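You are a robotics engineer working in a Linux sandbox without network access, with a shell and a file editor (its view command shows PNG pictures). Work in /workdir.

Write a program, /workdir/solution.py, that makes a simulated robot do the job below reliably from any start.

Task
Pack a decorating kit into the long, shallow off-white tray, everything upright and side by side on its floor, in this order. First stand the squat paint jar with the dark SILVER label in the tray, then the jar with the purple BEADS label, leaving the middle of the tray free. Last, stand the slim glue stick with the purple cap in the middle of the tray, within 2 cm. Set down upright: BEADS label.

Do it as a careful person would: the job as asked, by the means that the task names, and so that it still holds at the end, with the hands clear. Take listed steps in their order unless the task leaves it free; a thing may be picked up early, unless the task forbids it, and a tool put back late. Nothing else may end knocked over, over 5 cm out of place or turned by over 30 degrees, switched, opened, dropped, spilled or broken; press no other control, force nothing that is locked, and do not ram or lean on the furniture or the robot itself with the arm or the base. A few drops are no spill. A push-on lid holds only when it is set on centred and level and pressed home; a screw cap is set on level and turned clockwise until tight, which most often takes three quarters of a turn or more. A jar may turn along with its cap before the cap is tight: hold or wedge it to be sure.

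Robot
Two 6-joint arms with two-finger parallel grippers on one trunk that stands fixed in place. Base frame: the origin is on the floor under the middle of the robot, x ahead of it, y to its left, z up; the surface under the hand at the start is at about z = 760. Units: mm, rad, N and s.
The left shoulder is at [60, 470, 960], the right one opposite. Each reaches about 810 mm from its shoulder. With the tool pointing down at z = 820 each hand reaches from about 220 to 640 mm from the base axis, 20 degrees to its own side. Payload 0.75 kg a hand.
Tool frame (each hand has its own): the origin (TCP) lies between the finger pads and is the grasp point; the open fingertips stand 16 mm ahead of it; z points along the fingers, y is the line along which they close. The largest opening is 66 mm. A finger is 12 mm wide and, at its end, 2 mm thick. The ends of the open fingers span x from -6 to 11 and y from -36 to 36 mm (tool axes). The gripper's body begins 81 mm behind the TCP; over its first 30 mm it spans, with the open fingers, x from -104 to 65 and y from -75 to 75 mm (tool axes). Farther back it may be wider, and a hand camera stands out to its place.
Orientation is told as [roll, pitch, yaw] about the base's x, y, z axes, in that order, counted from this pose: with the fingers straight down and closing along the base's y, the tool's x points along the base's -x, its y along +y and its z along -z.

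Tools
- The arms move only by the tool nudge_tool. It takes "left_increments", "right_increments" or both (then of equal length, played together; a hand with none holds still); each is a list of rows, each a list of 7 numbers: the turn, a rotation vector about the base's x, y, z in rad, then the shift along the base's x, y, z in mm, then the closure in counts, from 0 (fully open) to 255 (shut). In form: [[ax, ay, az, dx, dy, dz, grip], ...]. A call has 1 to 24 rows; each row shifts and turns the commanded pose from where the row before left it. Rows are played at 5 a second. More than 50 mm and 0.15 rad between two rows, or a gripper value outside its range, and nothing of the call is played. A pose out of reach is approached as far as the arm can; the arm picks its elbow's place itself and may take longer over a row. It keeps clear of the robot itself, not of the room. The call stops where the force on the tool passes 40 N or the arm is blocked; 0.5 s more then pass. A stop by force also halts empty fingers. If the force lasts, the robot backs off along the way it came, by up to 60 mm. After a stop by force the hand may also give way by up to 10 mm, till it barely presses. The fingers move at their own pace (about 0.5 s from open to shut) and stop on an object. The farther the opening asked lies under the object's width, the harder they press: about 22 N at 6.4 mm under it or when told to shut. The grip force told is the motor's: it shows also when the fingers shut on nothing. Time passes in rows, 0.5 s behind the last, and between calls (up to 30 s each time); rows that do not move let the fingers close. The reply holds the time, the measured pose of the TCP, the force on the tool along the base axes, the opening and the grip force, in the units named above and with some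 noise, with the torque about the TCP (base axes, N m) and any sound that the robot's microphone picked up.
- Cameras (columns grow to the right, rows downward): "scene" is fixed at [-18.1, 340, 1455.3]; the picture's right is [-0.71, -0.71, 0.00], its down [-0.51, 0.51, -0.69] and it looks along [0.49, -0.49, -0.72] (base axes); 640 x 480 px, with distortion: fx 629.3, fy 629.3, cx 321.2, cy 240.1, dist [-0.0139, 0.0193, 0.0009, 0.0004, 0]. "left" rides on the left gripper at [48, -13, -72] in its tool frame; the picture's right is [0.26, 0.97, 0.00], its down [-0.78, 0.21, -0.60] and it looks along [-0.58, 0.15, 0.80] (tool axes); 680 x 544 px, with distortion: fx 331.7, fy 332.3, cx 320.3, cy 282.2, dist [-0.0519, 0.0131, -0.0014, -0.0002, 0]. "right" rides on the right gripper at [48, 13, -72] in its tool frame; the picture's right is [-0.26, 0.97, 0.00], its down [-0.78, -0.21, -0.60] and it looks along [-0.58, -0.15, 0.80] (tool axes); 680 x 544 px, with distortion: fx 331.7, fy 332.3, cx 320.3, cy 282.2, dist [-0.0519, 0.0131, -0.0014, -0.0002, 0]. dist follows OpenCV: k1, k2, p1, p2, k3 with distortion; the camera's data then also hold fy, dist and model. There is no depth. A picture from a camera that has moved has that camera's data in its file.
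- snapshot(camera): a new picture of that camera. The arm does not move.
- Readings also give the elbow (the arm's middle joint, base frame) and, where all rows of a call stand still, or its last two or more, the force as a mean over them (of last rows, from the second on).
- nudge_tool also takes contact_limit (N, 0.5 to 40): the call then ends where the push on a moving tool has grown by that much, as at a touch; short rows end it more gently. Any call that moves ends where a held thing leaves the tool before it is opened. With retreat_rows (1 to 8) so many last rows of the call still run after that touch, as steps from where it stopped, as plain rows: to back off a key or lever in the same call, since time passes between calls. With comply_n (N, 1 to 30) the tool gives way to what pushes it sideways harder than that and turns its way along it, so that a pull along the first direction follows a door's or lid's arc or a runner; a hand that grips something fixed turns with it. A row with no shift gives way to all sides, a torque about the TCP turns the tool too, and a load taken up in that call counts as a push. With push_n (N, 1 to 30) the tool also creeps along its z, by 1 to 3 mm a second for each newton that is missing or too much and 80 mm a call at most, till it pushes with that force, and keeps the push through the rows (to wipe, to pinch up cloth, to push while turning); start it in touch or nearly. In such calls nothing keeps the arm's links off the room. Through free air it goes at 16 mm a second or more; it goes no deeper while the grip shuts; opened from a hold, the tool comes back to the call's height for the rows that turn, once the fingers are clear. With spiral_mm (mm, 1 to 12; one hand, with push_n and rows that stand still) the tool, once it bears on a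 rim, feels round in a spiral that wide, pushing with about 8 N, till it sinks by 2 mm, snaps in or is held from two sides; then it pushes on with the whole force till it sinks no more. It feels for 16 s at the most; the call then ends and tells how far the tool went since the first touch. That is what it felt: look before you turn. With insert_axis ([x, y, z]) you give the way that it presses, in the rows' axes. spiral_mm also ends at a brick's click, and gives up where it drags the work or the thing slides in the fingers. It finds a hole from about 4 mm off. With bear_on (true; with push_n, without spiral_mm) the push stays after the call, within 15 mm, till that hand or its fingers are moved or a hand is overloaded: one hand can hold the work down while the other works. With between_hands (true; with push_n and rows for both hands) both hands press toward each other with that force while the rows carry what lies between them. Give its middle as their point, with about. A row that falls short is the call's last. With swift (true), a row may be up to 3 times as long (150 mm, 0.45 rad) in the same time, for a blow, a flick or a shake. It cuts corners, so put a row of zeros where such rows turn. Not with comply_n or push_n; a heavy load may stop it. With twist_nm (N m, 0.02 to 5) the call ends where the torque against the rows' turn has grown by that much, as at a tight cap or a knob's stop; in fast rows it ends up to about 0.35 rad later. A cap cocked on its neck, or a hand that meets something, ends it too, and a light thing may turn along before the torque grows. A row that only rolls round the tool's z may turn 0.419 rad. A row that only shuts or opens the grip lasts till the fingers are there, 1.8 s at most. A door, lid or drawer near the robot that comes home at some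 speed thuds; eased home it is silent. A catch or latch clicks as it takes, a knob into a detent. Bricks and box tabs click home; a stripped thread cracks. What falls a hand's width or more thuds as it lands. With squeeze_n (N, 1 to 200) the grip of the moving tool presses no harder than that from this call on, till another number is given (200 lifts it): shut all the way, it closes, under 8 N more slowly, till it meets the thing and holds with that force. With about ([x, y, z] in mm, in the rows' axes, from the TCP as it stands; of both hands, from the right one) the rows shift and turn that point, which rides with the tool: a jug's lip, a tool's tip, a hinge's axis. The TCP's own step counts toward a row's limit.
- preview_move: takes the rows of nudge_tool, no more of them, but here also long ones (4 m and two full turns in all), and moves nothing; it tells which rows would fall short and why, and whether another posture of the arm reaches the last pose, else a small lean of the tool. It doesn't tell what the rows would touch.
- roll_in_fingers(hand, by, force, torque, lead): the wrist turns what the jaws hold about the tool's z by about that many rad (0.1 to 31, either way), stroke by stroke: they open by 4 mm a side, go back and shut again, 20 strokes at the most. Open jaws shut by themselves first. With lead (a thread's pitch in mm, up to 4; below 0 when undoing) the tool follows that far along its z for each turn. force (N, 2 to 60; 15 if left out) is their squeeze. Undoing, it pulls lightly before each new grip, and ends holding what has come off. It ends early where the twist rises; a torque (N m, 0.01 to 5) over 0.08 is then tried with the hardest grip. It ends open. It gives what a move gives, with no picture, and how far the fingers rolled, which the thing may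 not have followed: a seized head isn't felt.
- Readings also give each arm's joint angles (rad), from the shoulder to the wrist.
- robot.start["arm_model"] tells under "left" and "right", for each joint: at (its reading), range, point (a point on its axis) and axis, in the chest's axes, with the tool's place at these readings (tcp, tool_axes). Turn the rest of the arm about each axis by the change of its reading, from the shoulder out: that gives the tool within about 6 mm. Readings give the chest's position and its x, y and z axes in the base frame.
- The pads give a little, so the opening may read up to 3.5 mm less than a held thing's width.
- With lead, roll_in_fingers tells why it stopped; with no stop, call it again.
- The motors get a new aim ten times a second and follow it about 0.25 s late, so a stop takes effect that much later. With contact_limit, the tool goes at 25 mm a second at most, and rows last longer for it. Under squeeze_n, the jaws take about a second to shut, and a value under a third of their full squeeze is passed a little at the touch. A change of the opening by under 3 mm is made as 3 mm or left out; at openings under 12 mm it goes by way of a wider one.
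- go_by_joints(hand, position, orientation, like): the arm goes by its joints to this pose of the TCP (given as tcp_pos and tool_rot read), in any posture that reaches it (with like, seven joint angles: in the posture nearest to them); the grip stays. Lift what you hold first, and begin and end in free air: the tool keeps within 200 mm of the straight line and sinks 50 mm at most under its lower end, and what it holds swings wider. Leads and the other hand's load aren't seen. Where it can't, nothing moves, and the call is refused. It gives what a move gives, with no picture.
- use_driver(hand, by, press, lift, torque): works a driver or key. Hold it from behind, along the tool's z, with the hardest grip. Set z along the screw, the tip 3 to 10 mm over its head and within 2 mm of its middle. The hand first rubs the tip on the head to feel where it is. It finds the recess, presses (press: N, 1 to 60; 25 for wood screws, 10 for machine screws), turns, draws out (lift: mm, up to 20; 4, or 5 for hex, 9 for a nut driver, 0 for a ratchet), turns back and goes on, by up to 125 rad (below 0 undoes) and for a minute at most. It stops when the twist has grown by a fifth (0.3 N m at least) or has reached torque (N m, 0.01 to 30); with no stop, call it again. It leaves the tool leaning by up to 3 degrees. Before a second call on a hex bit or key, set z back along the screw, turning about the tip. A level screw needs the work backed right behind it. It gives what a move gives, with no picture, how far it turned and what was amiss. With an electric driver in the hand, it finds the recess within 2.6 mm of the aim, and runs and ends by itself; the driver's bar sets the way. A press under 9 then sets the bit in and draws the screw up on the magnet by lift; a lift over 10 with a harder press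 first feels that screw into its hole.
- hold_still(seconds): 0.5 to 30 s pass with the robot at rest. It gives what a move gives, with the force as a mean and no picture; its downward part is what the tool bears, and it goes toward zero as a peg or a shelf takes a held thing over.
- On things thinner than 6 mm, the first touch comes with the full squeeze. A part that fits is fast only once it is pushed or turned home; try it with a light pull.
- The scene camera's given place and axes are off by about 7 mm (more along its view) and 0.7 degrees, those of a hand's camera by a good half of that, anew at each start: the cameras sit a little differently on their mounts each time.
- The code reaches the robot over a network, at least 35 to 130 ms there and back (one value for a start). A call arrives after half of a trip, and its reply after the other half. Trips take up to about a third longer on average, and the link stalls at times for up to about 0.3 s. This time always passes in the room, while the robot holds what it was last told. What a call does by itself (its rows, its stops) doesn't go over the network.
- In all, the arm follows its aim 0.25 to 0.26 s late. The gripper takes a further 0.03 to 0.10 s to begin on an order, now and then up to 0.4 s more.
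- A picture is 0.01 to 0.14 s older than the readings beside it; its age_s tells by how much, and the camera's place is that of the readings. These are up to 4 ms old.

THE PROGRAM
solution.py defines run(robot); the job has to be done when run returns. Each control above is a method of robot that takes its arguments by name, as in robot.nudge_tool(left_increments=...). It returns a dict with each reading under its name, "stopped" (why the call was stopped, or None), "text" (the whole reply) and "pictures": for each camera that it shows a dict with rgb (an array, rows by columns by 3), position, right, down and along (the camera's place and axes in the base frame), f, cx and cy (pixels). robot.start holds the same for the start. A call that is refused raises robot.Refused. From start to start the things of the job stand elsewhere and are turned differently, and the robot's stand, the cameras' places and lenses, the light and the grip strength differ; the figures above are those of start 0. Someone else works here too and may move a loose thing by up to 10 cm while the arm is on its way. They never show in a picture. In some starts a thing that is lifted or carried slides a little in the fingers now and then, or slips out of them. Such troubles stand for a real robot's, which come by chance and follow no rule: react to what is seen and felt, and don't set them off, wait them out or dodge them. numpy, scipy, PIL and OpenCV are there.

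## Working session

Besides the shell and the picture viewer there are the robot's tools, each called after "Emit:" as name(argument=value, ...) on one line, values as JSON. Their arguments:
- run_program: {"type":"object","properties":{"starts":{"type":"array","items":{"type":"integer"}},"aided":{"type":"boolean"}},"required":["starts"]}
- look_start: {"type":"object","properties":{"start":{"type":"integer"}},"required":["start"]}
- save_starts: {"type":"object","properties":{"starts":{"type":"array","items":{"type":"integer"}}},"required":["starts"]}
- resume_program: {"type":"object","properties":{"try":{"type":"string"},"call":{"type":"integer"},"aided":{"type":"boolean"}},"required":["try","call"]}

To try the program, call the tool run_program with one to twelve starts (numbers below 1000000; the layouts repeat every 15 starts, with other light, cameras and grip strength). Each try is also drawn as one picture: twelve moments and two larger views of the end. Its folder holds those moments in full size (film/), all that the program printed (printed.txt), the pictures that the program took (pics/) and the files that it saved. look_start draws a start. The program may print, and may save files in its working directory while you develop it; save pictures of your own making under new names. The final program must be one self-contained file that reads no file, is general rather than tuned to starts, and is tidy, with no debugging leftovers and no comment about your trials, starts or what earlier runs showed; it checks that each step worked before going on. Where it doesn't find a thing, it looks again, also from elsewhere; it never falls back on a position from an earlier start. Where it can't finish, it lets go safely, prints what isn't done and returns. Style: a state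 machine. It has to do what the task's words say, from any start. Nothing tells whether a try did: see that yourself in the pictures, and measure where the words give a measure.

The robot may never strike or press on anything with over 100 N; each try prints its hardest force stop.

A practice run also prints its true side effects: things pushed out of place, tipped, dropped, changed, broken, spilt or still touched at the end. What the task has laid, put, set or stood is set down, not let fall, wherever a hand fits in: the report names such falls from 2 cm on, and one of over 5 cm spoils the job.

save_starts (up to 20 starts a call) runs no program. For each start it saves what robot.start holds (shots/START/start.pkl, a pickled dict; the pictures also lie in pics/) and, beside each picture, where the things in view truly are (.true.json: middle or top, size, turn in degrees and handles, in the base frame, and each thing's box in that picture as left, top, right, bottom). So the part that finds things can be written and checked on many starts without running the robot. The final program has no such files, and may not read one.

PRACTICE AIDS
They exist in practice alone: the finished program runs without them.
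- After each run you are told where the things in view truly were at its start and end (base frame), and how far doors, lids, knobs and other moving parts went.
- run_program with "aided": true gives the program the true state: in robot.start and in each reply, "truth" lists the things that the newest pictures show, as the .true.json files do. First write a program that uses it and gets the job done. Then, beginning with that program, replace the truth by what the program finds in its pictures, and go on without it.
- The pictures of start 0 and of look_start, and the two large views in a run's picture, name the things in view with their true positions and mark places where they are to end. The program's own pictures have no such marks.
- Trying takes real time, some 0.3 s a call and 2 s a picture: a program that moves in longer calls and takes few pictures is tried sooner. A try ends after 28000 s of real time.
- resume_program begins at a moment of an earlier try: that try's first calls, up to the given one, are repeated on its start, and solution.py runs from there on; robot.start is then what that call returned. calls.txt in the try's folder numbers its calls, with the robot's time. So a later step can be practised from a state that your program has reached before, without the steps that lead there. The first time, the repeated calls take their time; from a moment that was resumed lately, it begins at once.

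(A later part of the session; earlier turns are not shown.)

View /tmp/m0.png

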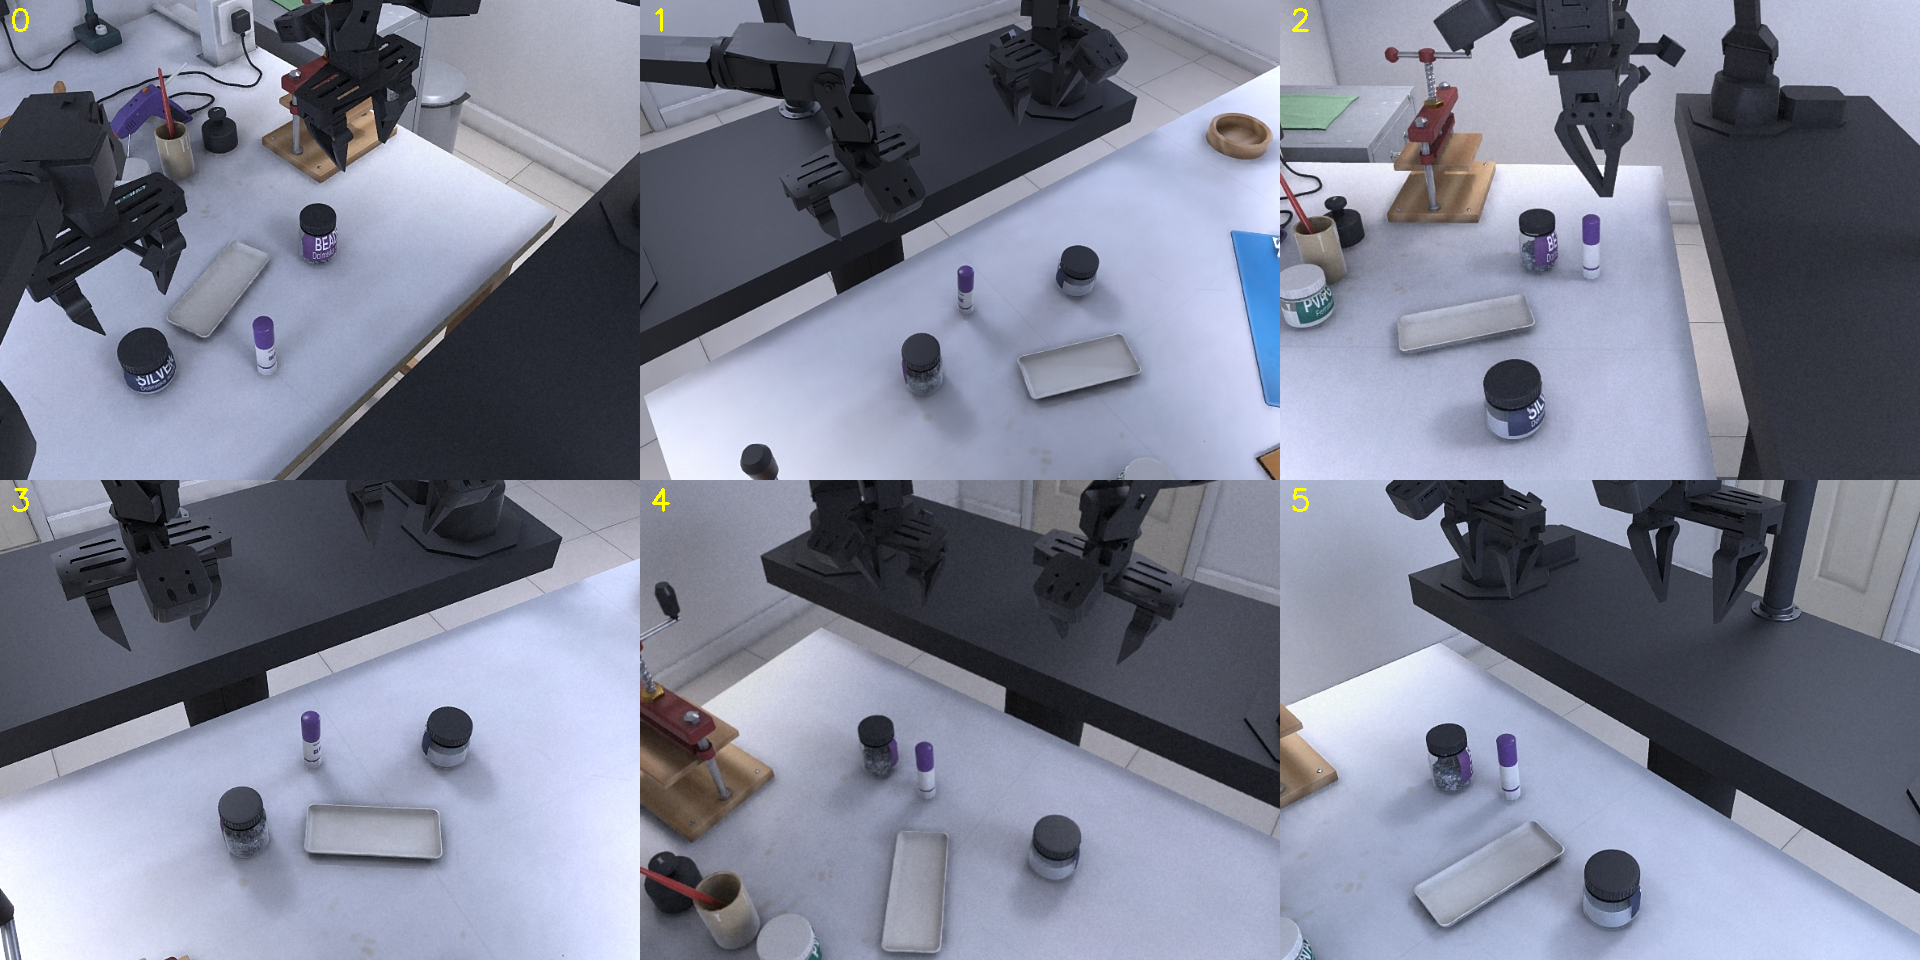

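View /tmp/m6.png

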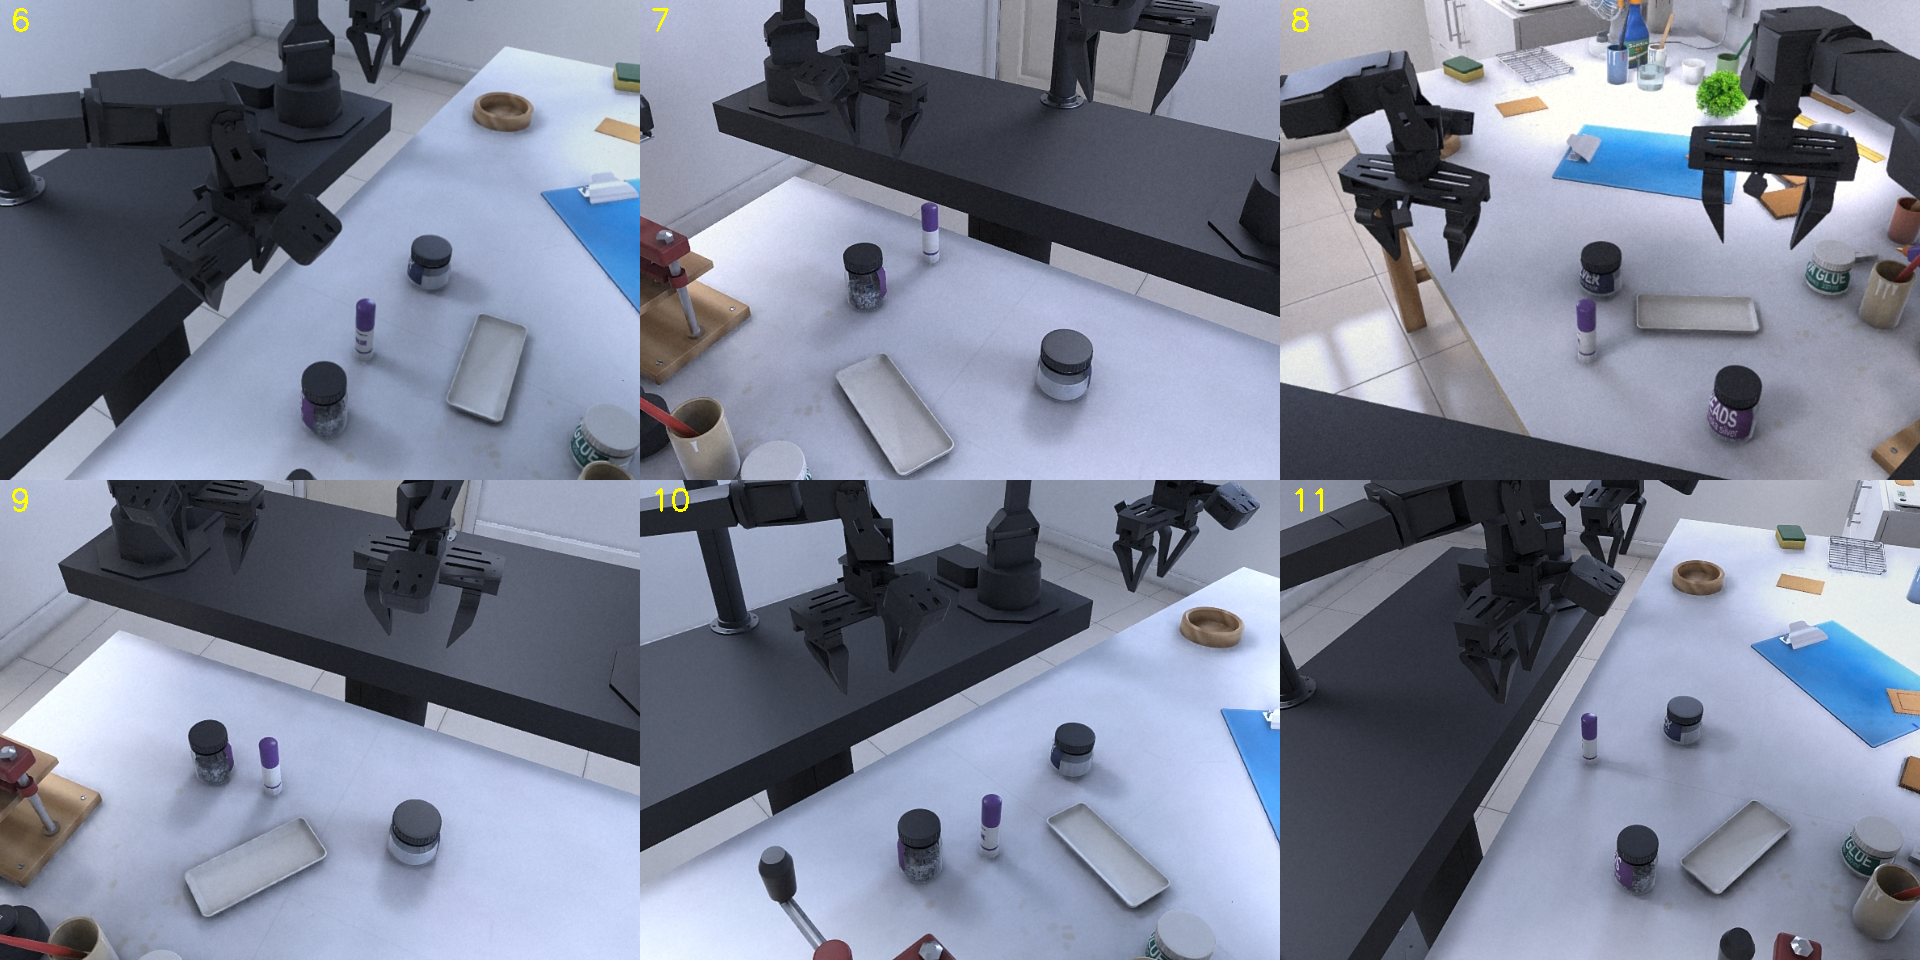

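View /tmp/m12.png

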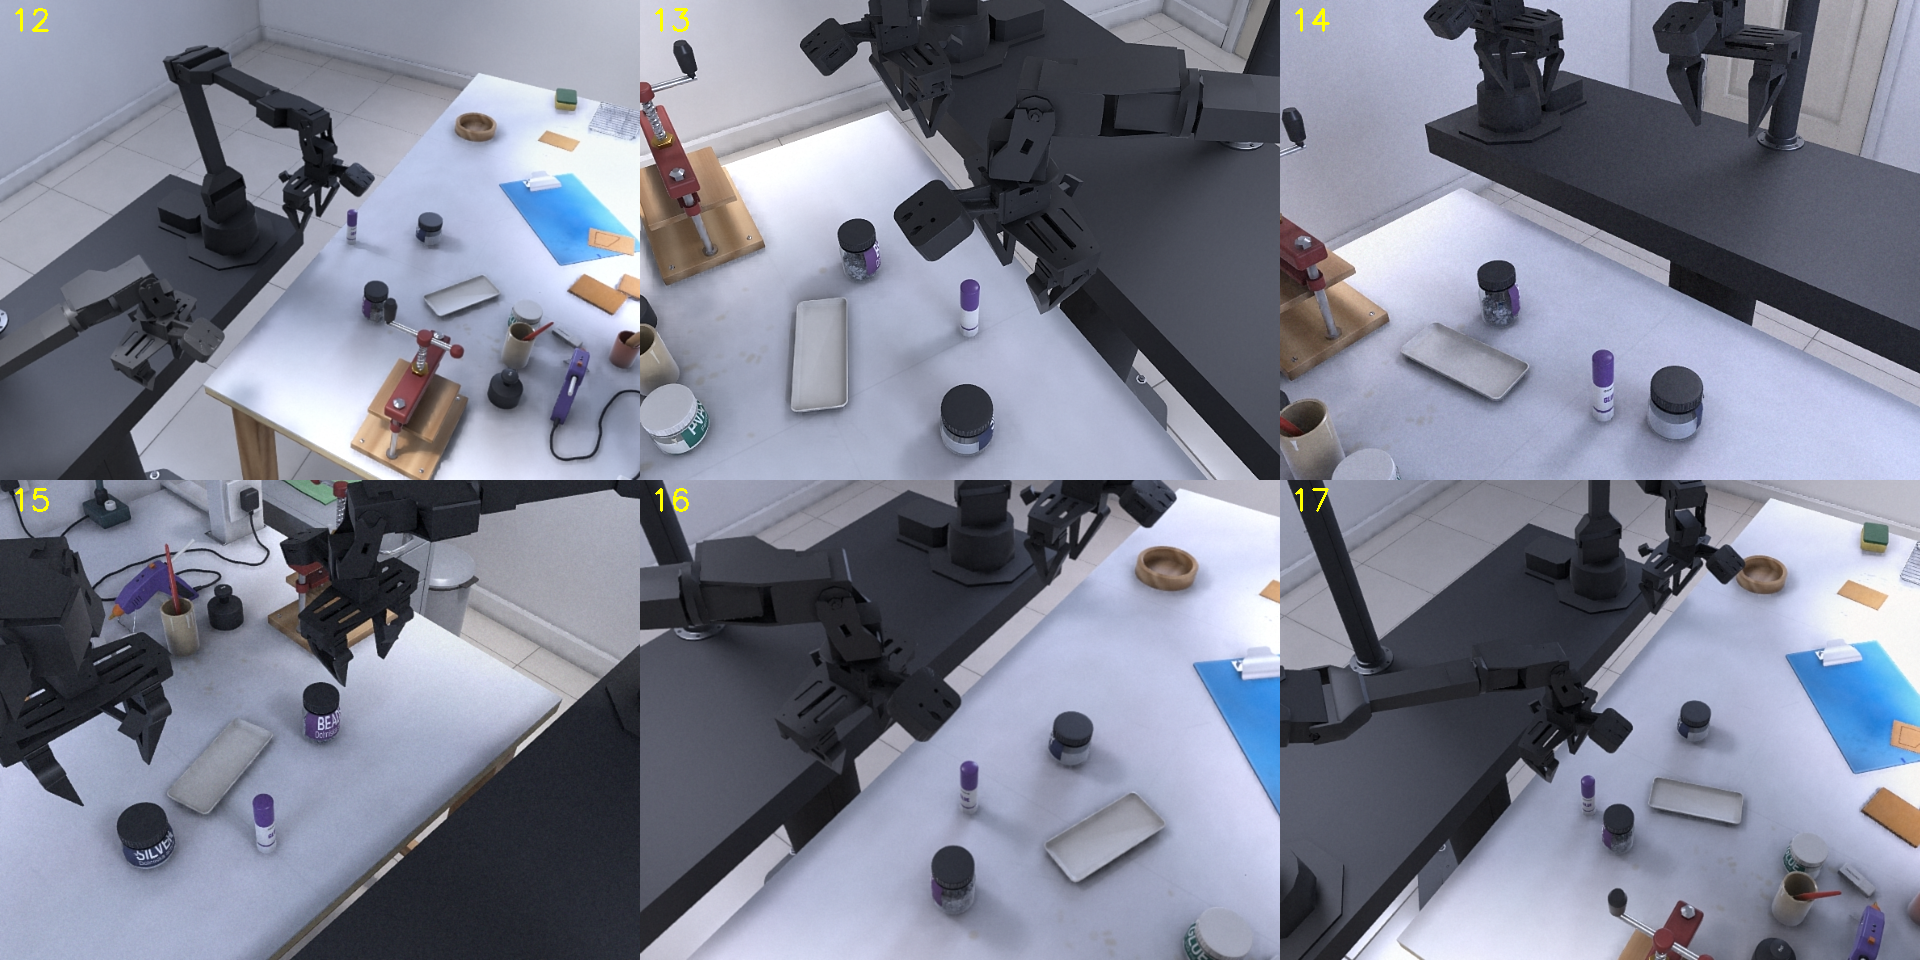

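```bash
mkdir -p /workdir/dev; cd /workdir; cat > dev/kin0.py <<'E'
import pickle,numpy as np
from scipy.spatial.transform import Rotation as Rot
np.set_printoptions(precision=2,suppress=True,linewidth=200)
for i in [0,5,8]:
  s=pickle.load(open(f'shots/{i}/start.pkl','rb'))
  for h in ['left','right']:
    m=s['arm_model'][h]
    P=np.array(m['point']);A=np.array(m['axis']);at=np.array(m['at'])
    def fk(q):
        R=np.eye(3);t=np.zeros(3);pts=[];axs=[]
        for j in range(7):
            pts.append(R@P[j]+t);axs.append(R@A[j])
            if j==2: continue
            r=Rot.from_rotvec(A[j]/np.linalg.norm(A[j])*(q[j]-at[j])).as_matrix()
            t=R@(P[j]-r@P[j])+t;R=R@r
        return R@np.array(m['tcp'])+t,R@np.array(m['tool_axes']).T,np.array(pts),np.array(axs)
    p,R,pts,axs=fk([0,0,0,np.pi/2,0,0,0])
    print(i,h,p,R.ravel());print(np.hstack([pts,axs]))
E
python3 dev/kin0.py | head -34
python3 -c "
import cv2,numpy as np,pickle
ims=[pickle.load(open(f'/workdir/shots/{i}/start.pkl','rb'))['pictures'][c]['rgb'][:,:,::-1].copy() for c in ['left','right'] for i in [3,8,12]]
cv2.imwrite(f'/tmp/m.png',np.vstack([np.hstack(ims[:3]),np.hstack(ims[3:6])]))
"
```

```text
0 left [619.34 469.92 300.1 ] [ 0.  0.  1. -0.  1. -0. -1. -0.  0.]
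[[ 60.   470.   -48.     0.     0.    -1.  ]
 [ 60.   470.     0.     0.     1.     0.  ]
 [ 60.   470.     0.     0.     0.     0.  ]
 [119.5  470.03 299.97   0.     1.     0.  ]
 [319.52 469.96 299.99  -1.     0.    -0.  ]
 [419.52 470.   300.05   0.     1.     0.  ]
 [524.33 470.01 300.02  -1.     0.    -0.  ]]
0 right [ 619.36 -470.05  300.02] [ 0.  0.  1.  0.  1. -0. -1.  0.  0.]
[[  60.   -470.    -48.1     0.      0.      1.  ]
 [  60.   -470.      0.      0.      1.      0.  ]
 [  60.   -470.      0.      0.      0.      0.  ]
 [ 119.53 -470.    299.96    0.      1.      0.  ]
 [ 319.57 -469.97  299.95    1.     -0.      0.  ]
 [ 419.63 -469.99  299.99   -0.      1.      0.  ]
 [ 524.34 -470.04  299.93    1.     -0.     -0.  ]]
5 left [619.21 469.96 300.09] [ 0.  0.  1. -0.  1. -0. -1. -0.  0.]
[[ 60.   470.   -48.1    0.     0.    -1.  ]
 [ 60.   470.    -0.    -0.     1.     0.  ]
 [ 60.   470.    -0.     0.     0.     0.  ]
 [119.52 470.02 300.02  -0.     1.     0.  ]
 [319.52 470.03 299.96  -1.    -0.     0.  ]
 [419.5  469.99 299.99  -0.     1.     0.  ]
 [524.2  470.   300.02  -1.     0.    -0.  ]]
5 right [ 619.23 -470.    300.05] [ 0.  0.  1.  0.  1. -0. -1.  0.  0.]
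[[  60.   -470.    -48.      0.      0.      1.  ]
 [  60.   -470.      0.      0.      1.      0.  ]
 [  60.   -470.      0.      0.      0.      0.  ]
 [ 119.51 -470.    300.04    0.      1.      0.  ]
 [ 319.49 -469.97  299.98    1.      0.      0.  ]
 [ 419.51 -470.06  300.     -0.      1.     -0.  ]
 [ 524.22 -470.02  300.      1.     -0.     -0.  ]]
8 left [619.23 469.94 300.13] [ 0. -0.  1. -0.  1.  0. -1. -0.  0.]
[[ 60.   470.   -48.     0.     0.    -1.  ]
```

View /tmp/m.png

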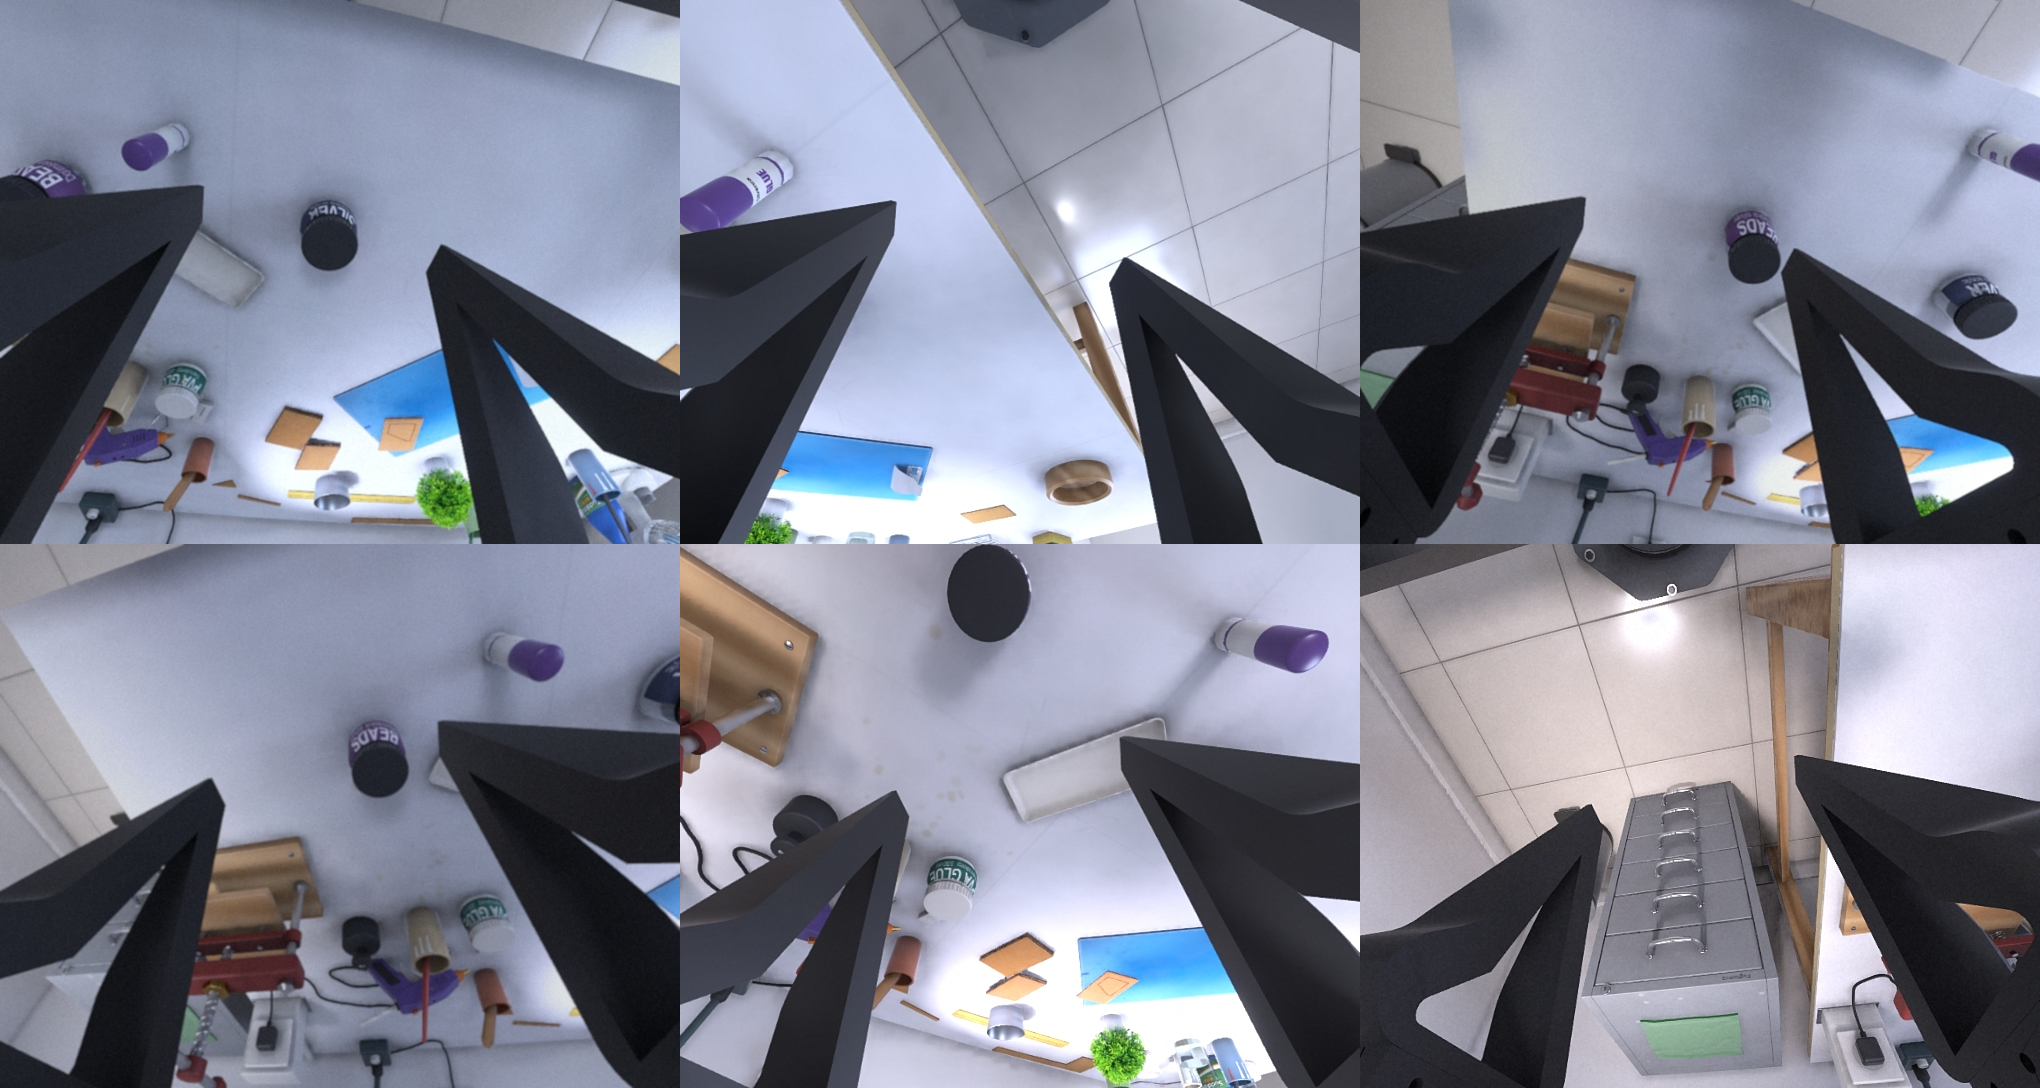

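```bash
cd /workdir; cat > solution.py <<'E'
import numpy as np, pickle
from scipy.spatial.transform import Rotation as Rot
np.set_printoptions(precision=2,suppress=True,linewidth=200)
R0=np.diag([-1.,1,-1])
LOG=[]
def pose(r,h): return np.array(r[h+'_tcp_pos']),Rot.from_euler('xyz',r[h+'_tool_rot']).as_matrix()@R0
def run(robot):
    st={'r':robot.start}
    def rep(tag,r,h):
        st['r']=r;LOG.append((tag,r))
        print(tag,r['t'],r[h+'_tcp_pos'],r[h+'_tool_rot'],r[h+'_force'],r[h+'_finger_gap'],r['stopped'],list(r['pictures']))
    def nud(h,d,rv=(0,0,0),g=0,n=None,extra=0,tag=''):
        d=np.array(d,float);rv=np.array(rv,float)
        n=n or max(1,int(np.ceil(max(np.linalg.norm(d)/25,np.linalg.norm(rv)/.1))))
        rows=[list(rv/n)+list(d/n)+[g]]*n+[[0]*6+[g]]*extra
        r=robot.nudge_tool(**{h+'_increments':rows});rep(f'{tag} {d} {rv}',r,h);return r
    h='left'
    r=nud(h,[0,0,0]);print(r['text']);print(r.keys())
    nud(h,[0,0,0])
    nud(h,[50,-18,-80])
    nud(h,[0,0,0])
    rep('snap',robot.snapshot(camera='left'),h);print(st['r']['text'])
    for d in ([2,0,0],[2,0,0],[2,0,0],[-2,0,0],[-2,0,0],[-2,0,0],[-2,0,0],[0,2,0],[0,2,0],[0,2,0],[0,-2,0],[0,-2,0],[0,-2,0],[0,0,-3],[0,0,-3],[0,0,3],[0,0,3],[0,0,3]):
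        nud(h,d)
    for g in (60,128,200,255,0):
        nud(h,[0,0,0],g=g,extra=2)
    nud(h,[0,0,-50])
    rep('snap',robot.snapshot(camera='left'),h)
    nud(h,[0,0,50])
    nud(h,[40,-150,0])
    nud(h,[0,0,-40])
    rep('snap',robot.snapshot(camera='left'),h)
    rep('snap',robot.snapshot(camera='scene'),h)
    print(robot.preview_move(left_increments=[[0,0,0,200,-100,0,0]])['text'])
    pickle.dump(LOG,open('log.pkl','wb'))
E
```

```text
(no output)
```

Emit:
run_program(starts=[0], aided=true)

```text
start 0: the program crashed; ended at 4 s after 5 calls; force stops 0; side effects: none; picture: runs/002_start0/film.png
truly, at the start (base frame, mm): silver paint jar middle [430.0, 190.0, 790.0], turned -90.0 degrees; emblem tray top [476.0, 39.0, 763.0], turned -73.0 degrees; bead jar middle [430.0, -110.0, 799.0], turned -90.0 degrees; glue stick middle [334.0, 77.0, 808.0], turned -71.0 degrees; silver paint jar lid middle [430.0, 190.0, 817.0], turned -90.0 degrees; bead jar lid middle [430.0, -110.0, 835.0], turned -90.0 degrees; emblem tray middle [476.0, 39.0, 766.0], turned -73.0 degrees; press screw middle [600.0, -325.0, 1000.0], turned to 0.0 degrees (shut 0.0, open 1800.0); press yoke middle [615.0, -325.0, 870.0], slid to 0.0 (shut 0.0, open 60.0); press platen middle [615.0, -325.0, 844.0], slid to -0.0 (shut 0.0, open 14.0); glue brush middle [751.0, -85.0, 848.0], turned 60.0 degrees; glue jar lid middle [725.0, 15.0, 817.0], turned -80.0 degrees; glue brush pot middle [735.0, -75.0, 802.0], turned -90.0 degrees
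truly, at the end (base frame, mm): silver paint jar middle [430.0, 190.0, 790.0], turned -90.0 degrees; emblem tray top [476.0, 39.0, 763.0], turned -73.0 degrees; bead jar middle [430.0, -110.0, 799.0], turned -90.0 degrees; glue stick middle [334.0, 77.0, 808.0], turned -71.0 degrees; silver paint jar lid middle [430.0, 190.0, 817.0], turned -90.0 degrees; bead jar lid middle [430.0, -110.0, 835.0], turned -90.0 degrees; emblem tray middle [476.0, 39.0, 766.0], turned -73.0 degrees; press screw middle [600.0, -325.0, 1000.0], turned to 0.0 degrees (shut 0.0, open 1800.0); glue jar lid middle [725.0, 15.0, 817.0], turned -80.0 degrees; press yoke middle [615.0, -325.0, 870.0], slid to 0.0 (shut 0.0, open 60.0); glue jar middle [725.0, 15.0, 790.0], turned -80.0 degrees; press platen middle [615.0, -325.0, 844.0], slid to -0.0 (shut 0.0, open 14.0); clipboard middle [710.0, 465.0, 768.0], turned 44.0 degrees; glue brush middle [751.0, -85.0, 848.0], turned 60.0 degrees; glue brush pot middle [735.0, -75.0, 802.0], turned -90.0 degrees; board clip middle [615.0, 564.0, 776.0], turned to -0.0 degrees (shut 0.0, open 28.0)
truly, parts that move: press screw turns from 0 (shut) to 1800 (open) degrees: 0 at the start, 0 to 0 on the way, 0 at the end; press yoke slides from 0 (shut) to 60 (open) mm: 0 at the start, 0 to 0 on the way, 0 at the end; press platen slides from 0 (shut) to 14 (open) mm: -0 at the start, -0 to -0 on the way, -0 at the end; board clip turns from 0 (shut) to 28 (open) degrees: -0 at the start, -0 to -0 on the way, -0 at the end
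 [0. 0. 0.] [0. 0. 0.] 0.8 [362.5, 208.1, 996.9] [0.007, 0.009, -0.002] [-1.8, 1.6, -1.4] 66.1 None []
t: 0.8
left_tcp_pos: [362.5, 208.1, 996.9]
left_tool_rot: [0.007, 0.009, -0.002]
left_force: [-1.8, 1.6, -1.4]
left_mean force: [-1.59, 1.29, -1.17]
left_torque: [-0.1, -0.2, 0.03]
left_finger_gap: 66.1
left_grip_force: 0.1
left_joint angles: [0.714, 0.161, 0.0, 1.578, 0.002, 1.415, 0.712]
left_elbow: [141.2, 400.0, 1247.0]
right_tcp_pos: [342.5, -91.9, 1023.5]
right_tool_rot: [-0.014, 0.009, 0.0]
right_force: [6.8, 7.0, 5.0]
right_mean force: [4.39, 5.57, 4.05]
right_torque: [-0.26, 0.28, 0.06]
right_finger_gap: 66.1
right_grip_force: 0.1
right_joint angles: [0.93, 0.415, 0.0, 1.112, 0.0, 1.63, 0.929]
right_elbow: [164.9, -328.9, 1210.0]
left joints allow a turn about the tool's z of: [3.665, -2.269]
chest position: [0.0, -0.1, 960.0]
chest axes: [[1.0, 0.0, 0.0], [0.0, 1.0, 0.0], [0.0, 0.0, 1.0]]
dict_keys(['stopped', 'text', 't', 'left_tcp_pos', 'left_tool_rot', 'left_force', 'left_mean force', 'left_torque', 'left_finger_gap', 'left_grip_force', 'left_joint angles', 'left_elbow', 'right_tcp_pos', 'right_tool_rot', 'right_force', 'right_mean force', 'right_torque', 'right_finger_gap', 'right_grip_force', 'right_joint angles', 'right_elbow', "left joints allow a turn about the tool's z of", 'chest position', 'chest axes', 'truth', 'pictures'])
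 [0. 0. 0.] [0. 0. 0.] 1.5 [362.5, 208.1, 996.9] [0.007, 0.009, -0.002] [-2.5, 0.8, -1.0] 66.1 None []
 [ 50. -18. -80.] [0. 0. 0.] 2.9 [407.4, 193.6, 920.5] [0.01, 0.014, -0.002] [-11.2, 8.5, -1.3] 66.1 None []
 [0. 0. 0.] [0. 0. 0.] 3.6 [408.1, 193.4, 919.8] [0.01, 0.014, -0.002] [-12.2, 8.1, -0.2] 66.1 None []
Traceback (most recent call last):
  File "solution.py", line 22, in run
    rep('snap',robot.snapshot(camera='left'),h);print(st['r']['text'])
    ~~~^^^^^^^^^^^^^^^^^^^^^^^^^^^^^^^^^^^^^^^^
  File "solution.py", line 11, in rep
    print(tag,r['t'],r[h+'_tcp_pos'],r[h+'_tool_rot'],r[h+'_force'],r[h+'_finger_gap'],r['stopped'],list(r['pictures']))
              ~^^^^^
KeyError: 't'
```

```bash
cd /workdir; python3 - <<'E'
s=open('solution.py').read()
s=s.replace("        print(tag,r['t']","        if 't' not in r: print(tag,list(r.keys()),r['text']);return\n        print(tag,r['t']").replace(";print(r['text']);print(r.keys())","").replace(";print(st['r']['text'])","").replace(",list(r['pictures']))",")")
open('solution.py','w').write(s)
E
```

```text
(no output)
```

Emit:
run_program(starts=[0], aided=true)

```text
start 0: the program ran to its end; ended at 30 s after 36 calls; force stops 0; side effects: none; picture: runs/003_start0/film.png
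truly, at the start (base frame, mm): silver paint jar middle [430.0, 190.0, 790.0], turned -90.0 degrees; emblem tray top [476.0, 39.0, 763.0], turned -73.0 degrees; bead jar middle [430.0, -110.0, 799.0], turned -90.0 degrees; glue stick middle [334.0, 77.0, 808.0], turned -71.0 degrees; silver paint jar lid middle [430.0, 190.0, 817.0], turned -90.0 degrees; bead jar lid middle [430.0, -110.0, 835.0], turned -90.0 degrees; emblem tray middle [476.0, 39.0, 766.0], turned -73.0 degrees; press screw middle [600.0, -325.0, 1000.0], turned to 0.0 degrees (shut 0.0, open 1800.0); press yoke middle [615.0, -325.0, 870.0], slid to 0.0 (shut 0.0, open 60.0); press platen middle [615.0, -325.0, 844.0], slid to -0.0 (shut 0.0, open 14.0); glue brush middle [751.0, -85.0, 848.0], turned 60.0 degrees; glue jar lid middle [725.0, 15.0, 817.0], turned -80.0 degrees; glue brush pot middle [735.0, -75.0, 802.0], turned -90.0 degrees
truly, at the end (base frame, mm): silver paint jar middle [430.0, 190.0, 790.0], turned -90.0 degrees; emblem tray top [476.0, 39.0, 763.0], turned -73.0 degrees; bead jar middle [430.0, -110.0, 799.0], turned -90.0 degrees; glue stick middle [334.0, 77.0, 808.0], turned -71.0 degrees; emblem tray middle [476.0, 39.0, 766.0], turned -73.0 degrees; silver paint jar lid middle [430.0, 190.0, 817.0], turned -90.0 degrees; bead jar lid middle [430.0, -110.0, 835.0], turned -90.0 degrees; glue jar lid middle [725.0, 15.0, 817.0], turned -80.0 degrees; glue jar middle [725.0, 15.0, 790.0], turned -80.0 degrees; glue brush pot middle [735.0, -75.0, 802.0], turned -90.0 degrees; glue brush middle [751.0, -85.0, 848.0], turned 60.0 degrees; press screw middle [600.0, -325.0, 1000.0], turned to 0.0 degrees (shut 0.0, open 1800.0); iron weight middle [745.0, -175.0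, 796.0], turned -90.0 degrees; eraser middle [815.0, 35.0, 766.0], turned -20.0 degrees; press yoke middle [615.0, -325.0, 870.0], slid to 0.0 (shut 0.0, open 60.0); press platen middle [615.0, -325.0, 844.0], slid to -0.0 (shut 0.0, open 14.0)
truly, parts that move: press screw turns from 0 (shut) to 1800 (open) degrees: 0 at the start, 0 to 0 on the way, 0 at the end; press yoke slides from 0 (shut) to 60 (open) mm: 0 at the start, 0 to 0 on the way, 0 at the end; press platen slides from 0 (shut) to 14 (open) mm: -0 at the start, -0 to -0 on the way, -0 at the end; board clip turns from 0 (shut) to 28 (open) degrees: -0 at the start, -0 to -0 on the way, -0 at the end
12, 0.016, -0.002] [7.8, -5.1, 3.9] 66.1 None
 [-2.  0.  0.] [0. 0. 0.] 9.0 [410.4, 191.6, 913.8] [0.014, 0.019, -0.002] [9.9, -6.7, 2.1] 66.1 None
 [0. 2. 0.] [0. 0. 0.] 9.8 [409.5, 192.3, 912.2] [0.016, 0.021, -0.002] [10.9, -8.8, 1.4] 66.1 None
 [0. 2. 0.] [0. 0. 0.] 10.5 [409.0, 194.1, 910.2] [0.02, 0.024, 0.0] [10.9, -8.5, 1.1] 66.1 None
 [0. 2. 0.] [0. 0. 0.] 11.3 [408.4, 195.8, 908.1] [0.021, 0.028, 0.0] [12.8, -11.1, -0.2] 66.1 None
 [ 0. -2.  0.] [0. 0. 0.] 12.1 [408.3, 195.8, 908.1] [0.021, 0.028, 0.0] [6.6, -4.6, -2.1] 66.1 None
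 [ 0. -2.  0.] [0. 0. 0.] 12.8 [407.8, 194.9, 908.1] [0.021, 0.028, 0.0] [1.9, 0.1, -4.2] 66.1 None
 [ 0. -2.  0.] [0. 0. 0.] 13.6 [406.4, 193.4, 908.2] [0.021, 0.028, -0.002] [-2.2, 2.9, -5.4] 66.1 None
 [ 0.  0. -3.] [0. 0. 0.] 14.3 [406.2, 193.0, 908.2] [0.021, 0.028, -0.002] [-1.3, 0.8, -2.5] 66.1 None
 [ 0.  0. -3.] [0. 0. 0.] 15.1 [407.3, 191.9, 908.2] [0.015, 0.021, -0.002] [1.2, -0.6, 0.7] 66.1 None
 [0. 0. 3.] [0. 0. 0.] 15.8 [407.9, 191.4, 909.2] [0.014, 0.019, -0.002] [-6.9, 4.7, -5.4] 66.1 None
 [0. 0. 3.] [0. 0. 0.] 16.6 [407.7, 191.6, 910.0] [0.015, 0.021, -0.002] [-4.6, 3.4, -5.5] 66.1 None
 [0. 0. 3.] [0. 0. 0.] 17.4 [407.4, 191.9, 911.1] [0.019, 0.025, -0.002] [-4.3, 2.6, -6.8] 66.1 None
 [0. 0. 0.] [0. 0. 0.] 18.7 [407.1, 191.5, 911.6] [0.017, 0.026, 0.0] [-3.1, 1.5, -5.6] 50.0 None
 [0. 0. 0.] [0. 0. 0.] 20.1 [408.3, 191.6, 912.7] [0.02, 0.025, -0.002] [-4.9, 3.9, -5.7] 32.9 None
 [0. 0. 0.] [0. 0. 0.] 21.4 [408.0, 191.2, 912.7] [0.017, 0.024, 0.0] [-2.4, 0.6, -4.4] 14.0 None
 [0. 0. 0.] [0. 0. 0.] 22.8 [408.4, 191.7, 912.7] [0.019, 0.023, -0.001] [-0.5, 0.2, -4.5] 0.0 None
 [0. 0. 0.] [0. 0. 0.] 24.3 [408.0, 191.1, 912.7] [0.016, 0.026, 0.0] [-1.6, 1.1, -3.6] 65.9 None
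 [  0.   0. -50.] [0. 0. 0.] 25.3 [407.8, 190.8, 876.4] [0.0, 0.005, 0.0] [1.9, -1.5, 5.2] 65.9 None
snap ['stopped', 'text', 'taken', 'truth', 'pictures'] taken
 [ 0.  0. 50.] [0. 0. 0.] 26.3 [405.1, 193.2, 904.9] [0.023, 0.033, 0.0] [-0.3, -0.6, -8.1] 65.9 None
 [  40. -150.    0.] [0. 0. 0.] 28.3 [449.3, 42.0, 917.4] [0.01, 0.011, -0.002] [-15.8, 17.8, -4.8] 65.9 None
 [  0.   0. -40.] [0. 0. 0.] 29.3 [446.7, 43.6, 857.4] [0.035, 0.033, 0.0] [23.8, -25.2, -0.7] 65.9 None
snap ['stopped', 'text', 'taken', 'truth', 'pictures'] taken
snap ['stopped', 'text', 'taken', 'truth', 'pictures'] taken
left hand would fall short: row 1 (row 1: the arm is stretched; short by 209.0 mm and 0.0 rad; no clear posture reaches the last pose from here)
```

```bash
cd /workdir/runs/003_start0; ls . pics; head -14 printed.txt; head -5 calls.txt; python3 -c "
import pickle,cv2,numpy as np
L=pickle.load(open('log.pkl','rb'))
ims=[]
for t,r in L:
    if 't' in r: print(t,r['left_joint angles'])
    for c,p in r['pictures'].items():
        im=np.zeros((544,680,3),np.uint8);a=p['rgb'][:,:,::-1];im[:a.shape[0],:a.shape[1]]=a;ims.append(im)
        print(c,p['position'],p['age_s'],[(x['name'],x.get('box')) for x in r['truth'] if x['name'] in('silver paint jar lid','emblem tray')] if isinstance(r['truth'],list) else r['truth'].keys())
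cv2.imwrite('/tmp/m.png',np.vstack([np.hstack(ims[:2]),np.hstack(ims[2:4])]))
"
```

```text
.:
calls.txt
film
film.png
log.pkl
pics
printed.txt
solution.py

pics:
000_left.json
000_left.png
000_right.json
000_right.png
000_scene.json
000_scene.png
005_left.json
005_left.png
034_left.json
034_left.png
039_left.json
039_left.png
040_scene.json
040_scene.png
 [0. 0. 0.] [0. 0. 0.] 0.8 [362.5, 208.1, 996.9] [0.007, 0.009, -0.002] [-1.8, 1.6, -1.4] 66.1 None
 [0. 0. 0.] [0. 0. 0.] 1.5 [362.5, 208.1, 996.9] [0.007, 0.009, -0.002] [-2.5, 0.8, -1.0] 66.1 None
 [ 50. -18. -80.] [0. 0. 0.] 2.9 [407.4, 193.6, 920.5] [0.01, 0.014, -0.002] [-11.2, 8.5, -1.3] 66.1 None
 [0. 0. 0.] [0. 0. 0.] 3.6 [408.1, 193.4, 919.8] [0.01, 0.014, -0.002] [-12.2, 8.1, -0.2] 66.1 None
snap ['stopped', 'text', 'taken', 'truth', 'pictures'] taken
 [2. 0. 0.] [0. 0. 0.] 4.5 [411.4, 192.7, 920.1] [0.007, 0.009, 0.0] [-12.8, 8.7, -1.6] 66.1 None
 [2. 0. 0.] [0. 0. 0.] 5.2 [413.9, 191.2, 920.3] [0.005, 0.007, 0.0] [-13.5, 9.0, -2.2] 66.1 None
 [2. 0. 0.] [0. 0. 0.] 6.0 [416.0, 190.8, 919.8] [0.003, 0.007, 0.0] [-12.7, 9.5, -1.4] 66.1 None
 [-2.  0.  0.] [0. 0. 0.] 6.8 [416.2, 190.7, 919.8] [0.003, 0.007, 0.0] [3.8, -3.5, 4.4] 66.1 None
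 [-2.  0.  0.] [0. 0. 0.] 7.5 [414.7, 191.6, 918.0] [0.007, 0.01, 0.0] [6.5, -3.8, 3.3] 66.1 None
 [-2.  0.  0.] [0. 0. 0.] 8.3 [412.4, 192.0, 915.7] [0.012, 0.016, -0.002] [7.8, -5.1, 3.9] 66.1 None
 [-2.  0.  0.] [0. 0. 0.] 9.0 [410.4, 191.6, 913.8] [0.014, 0.019, -0.002] [9.9, -6.7, 2.1] 66.1 None
 [0. 2. 0.] [0. 0. 0.] 9.8 [409.5, 192.3, 912.2] [0.016, 0.021, -0.002] [10.9, -8.8, 1.4] 66.1 None
 [0. 2. 0.] [0. 0. 0.] 10.5 [409.0, 194.1, 910.2] [0.02, 0.024, 0.0] [10.9, -8.5, 1.1] 66.1 None
1 0.8 s nudge_tool
2 1.5 s nudge_tool
3 2.9 s nudge_tool
4 3.6 s nudge_tool
5 3.7 s snapshot
 [0. 0. 0.] [0. 0. 0.] [0.714, 0.161, 0.0, 1.578, 0.002, 1.415, 0.712]
 [0. 0. 0.] [0. 0. 0.] [0.714, 0.161, 0.0, 1.578, 0.002, 1.415, 0.712]
 [ 50. -18. -80.] [0. 0. 0.] [0.672, 0.37, 0.0, 1.534, 0.002, 1.255, 0.668]
 [0. 0. 0.] [0. 0. 0.] [0.672, 0.372, 0.0, 1.532, 0.002, 1.253, 0.668]
left [360.8 179.2 994.5] 0.104 [('emblem tray', None), ('silver paint jar lid', None), ('emblem tray', None)]
 [2. 0. 0.] [0. 0. 0.] [0.668, 0.379, 0.0, 1.522, 0.002, 1.253, 0.667]
 [2. 0. 0.] [0. 0. 0.] [0.667, 0.386, 0.0, 1.51, 0.002, 1.255, 0.665]
 [2. 0. 0.] [0. 0. 0.] [0.665, 0.393, 0.0, 1.501, 0.002, 1.257, 0.663]
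 [-2.  0.  0.] [0. 0. 0.] [0.665, 0.393, 0.0, 1.501, 0.002, 1.257, 0.663]
 [-2.  0.  0.] [0. 0. 0.] [0.665, 0.393, 0.0, 1.506, 0.002, 1.257, 0.663]
 [-2.  0.  0.] [0. 0. 0.] [0.667, 0.393, 0.0, 1.515, 0.002, 1.255, 0.665]
 [-2.  0.  0.] [0. 0. 0.] [0.672, 0.393, 0.0, 1.522, 0.002, 1.251, 0.668]
 [0. 2. 0.] [0. 0. 0.] [0.672, 0.393, 0.0, 1.527, 0.002, 1.25, 0.668]
 [0. 2. 0.] [0. 0. 0.] [0.668, 0.393, 0.0, 1.534, 0.002, 1.246, 0.667]
 [0. 2. 0.] [0. 0. 0.] [0.667, 0.393, 0.0, 1.541, 0.002, 1.243, 0.663]
 [ 0. -2.  0.] [0. 0. 0.] [0.667, 0.393, 0.0, 1.541, 0.002, 1.243, 0.663]
 [ 0. -2.  0.] [0. 0. 0.] [0.668, 0.393, 0.0, 1.541, 0.002, 1.243, 0.665]
 [ 0. -2.  0.] [0. 0. 0.] [0.674, 0.393, 0.0, 1.541, 0.002, 1.243, 0.67]
 [ 0.  0. -3.] [0. 0. 0.] [0.674, 0.393, 0.0, 1.541, 0.002, 1.243, 0.672]
 [ 0.  0. -3.] [0. 0. 0.] [0.674, 0.393, 0.0, 1.541, 0.002, 1.234, 0.672]
 [0. 0. 3.] [0. 0. 0.] [0.674, 0.393, 0.0, 1.538, 0.002, 1.236, 0.672]
 [0. 0. 3.] [0. 0. 0.] [0.674, 0.393, 0.0, 1.534, 0.002, 1.243, 0.672]
 [0. 0. 3.] [0. 0. 0.] [0.674, 0.393, 0.0, 1.531, 0.002, 1.25, 0.672]
 [0. 0. 0.] [0. 0. 0.] [0.674, 0.393, 0.0, 1.529, 0.003, 1.253, 0.672]
 [0. 0. 0.] [0. 0. 0.] [0.674, 0.393, 0.0, 1.525, 0.0, 1.255, 0.672]
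 [0. 0. 0.] [0. 0. 0.] [0.674, 0.393, 0.0, 1.525, 0.003, 1.255, 0.672]
 [0. 0. 0.] [0. 0. 0.] [0.674, 0.393, 0.0, 1.525, 0.0, 1.255, 0.672]
 [0. 0. 0.] [0. 0. 0.] [0.674, 0.393, 0.0, 1.525, 0.003, 1.255, 0.672]
 [  0.   0. -50.] [0. 0. 0.] [0.675, 0.424, 0.0, 1.604, 0.003, 1.117, 0.672]
left [359.8 177.7 950.5] 0.114 [('emblem tray', None), ('silver paint jar lid', None), ('emblem tray', None)]
 [ 0.  0. 50.] [0. 0. 0.] [0.674, 0.398, 0.0, 1.546, 0.003, 1.239, 0.672]
 [  40. -150.    0.] [0. 0. 0.] [0.833, 1.007, 0.0, 0.405, 0.002, 1.744, 0.831]
 [  0.   0. -40.] [0. 0. 0.] [0.834, 1.011, 0.0, 0.602, 0.002, 1.58, 0.833]
left [400.9  27.6 932.2] 0.087 [('emblem tray', None), ('emblem tray', None), ('silver paint jar lid', None)]
scene [ -18.1  340.  1455.3] 0.085 [('emblem tray', None), ('emblem tray', None), ('silver paint jar lid', None)]
```

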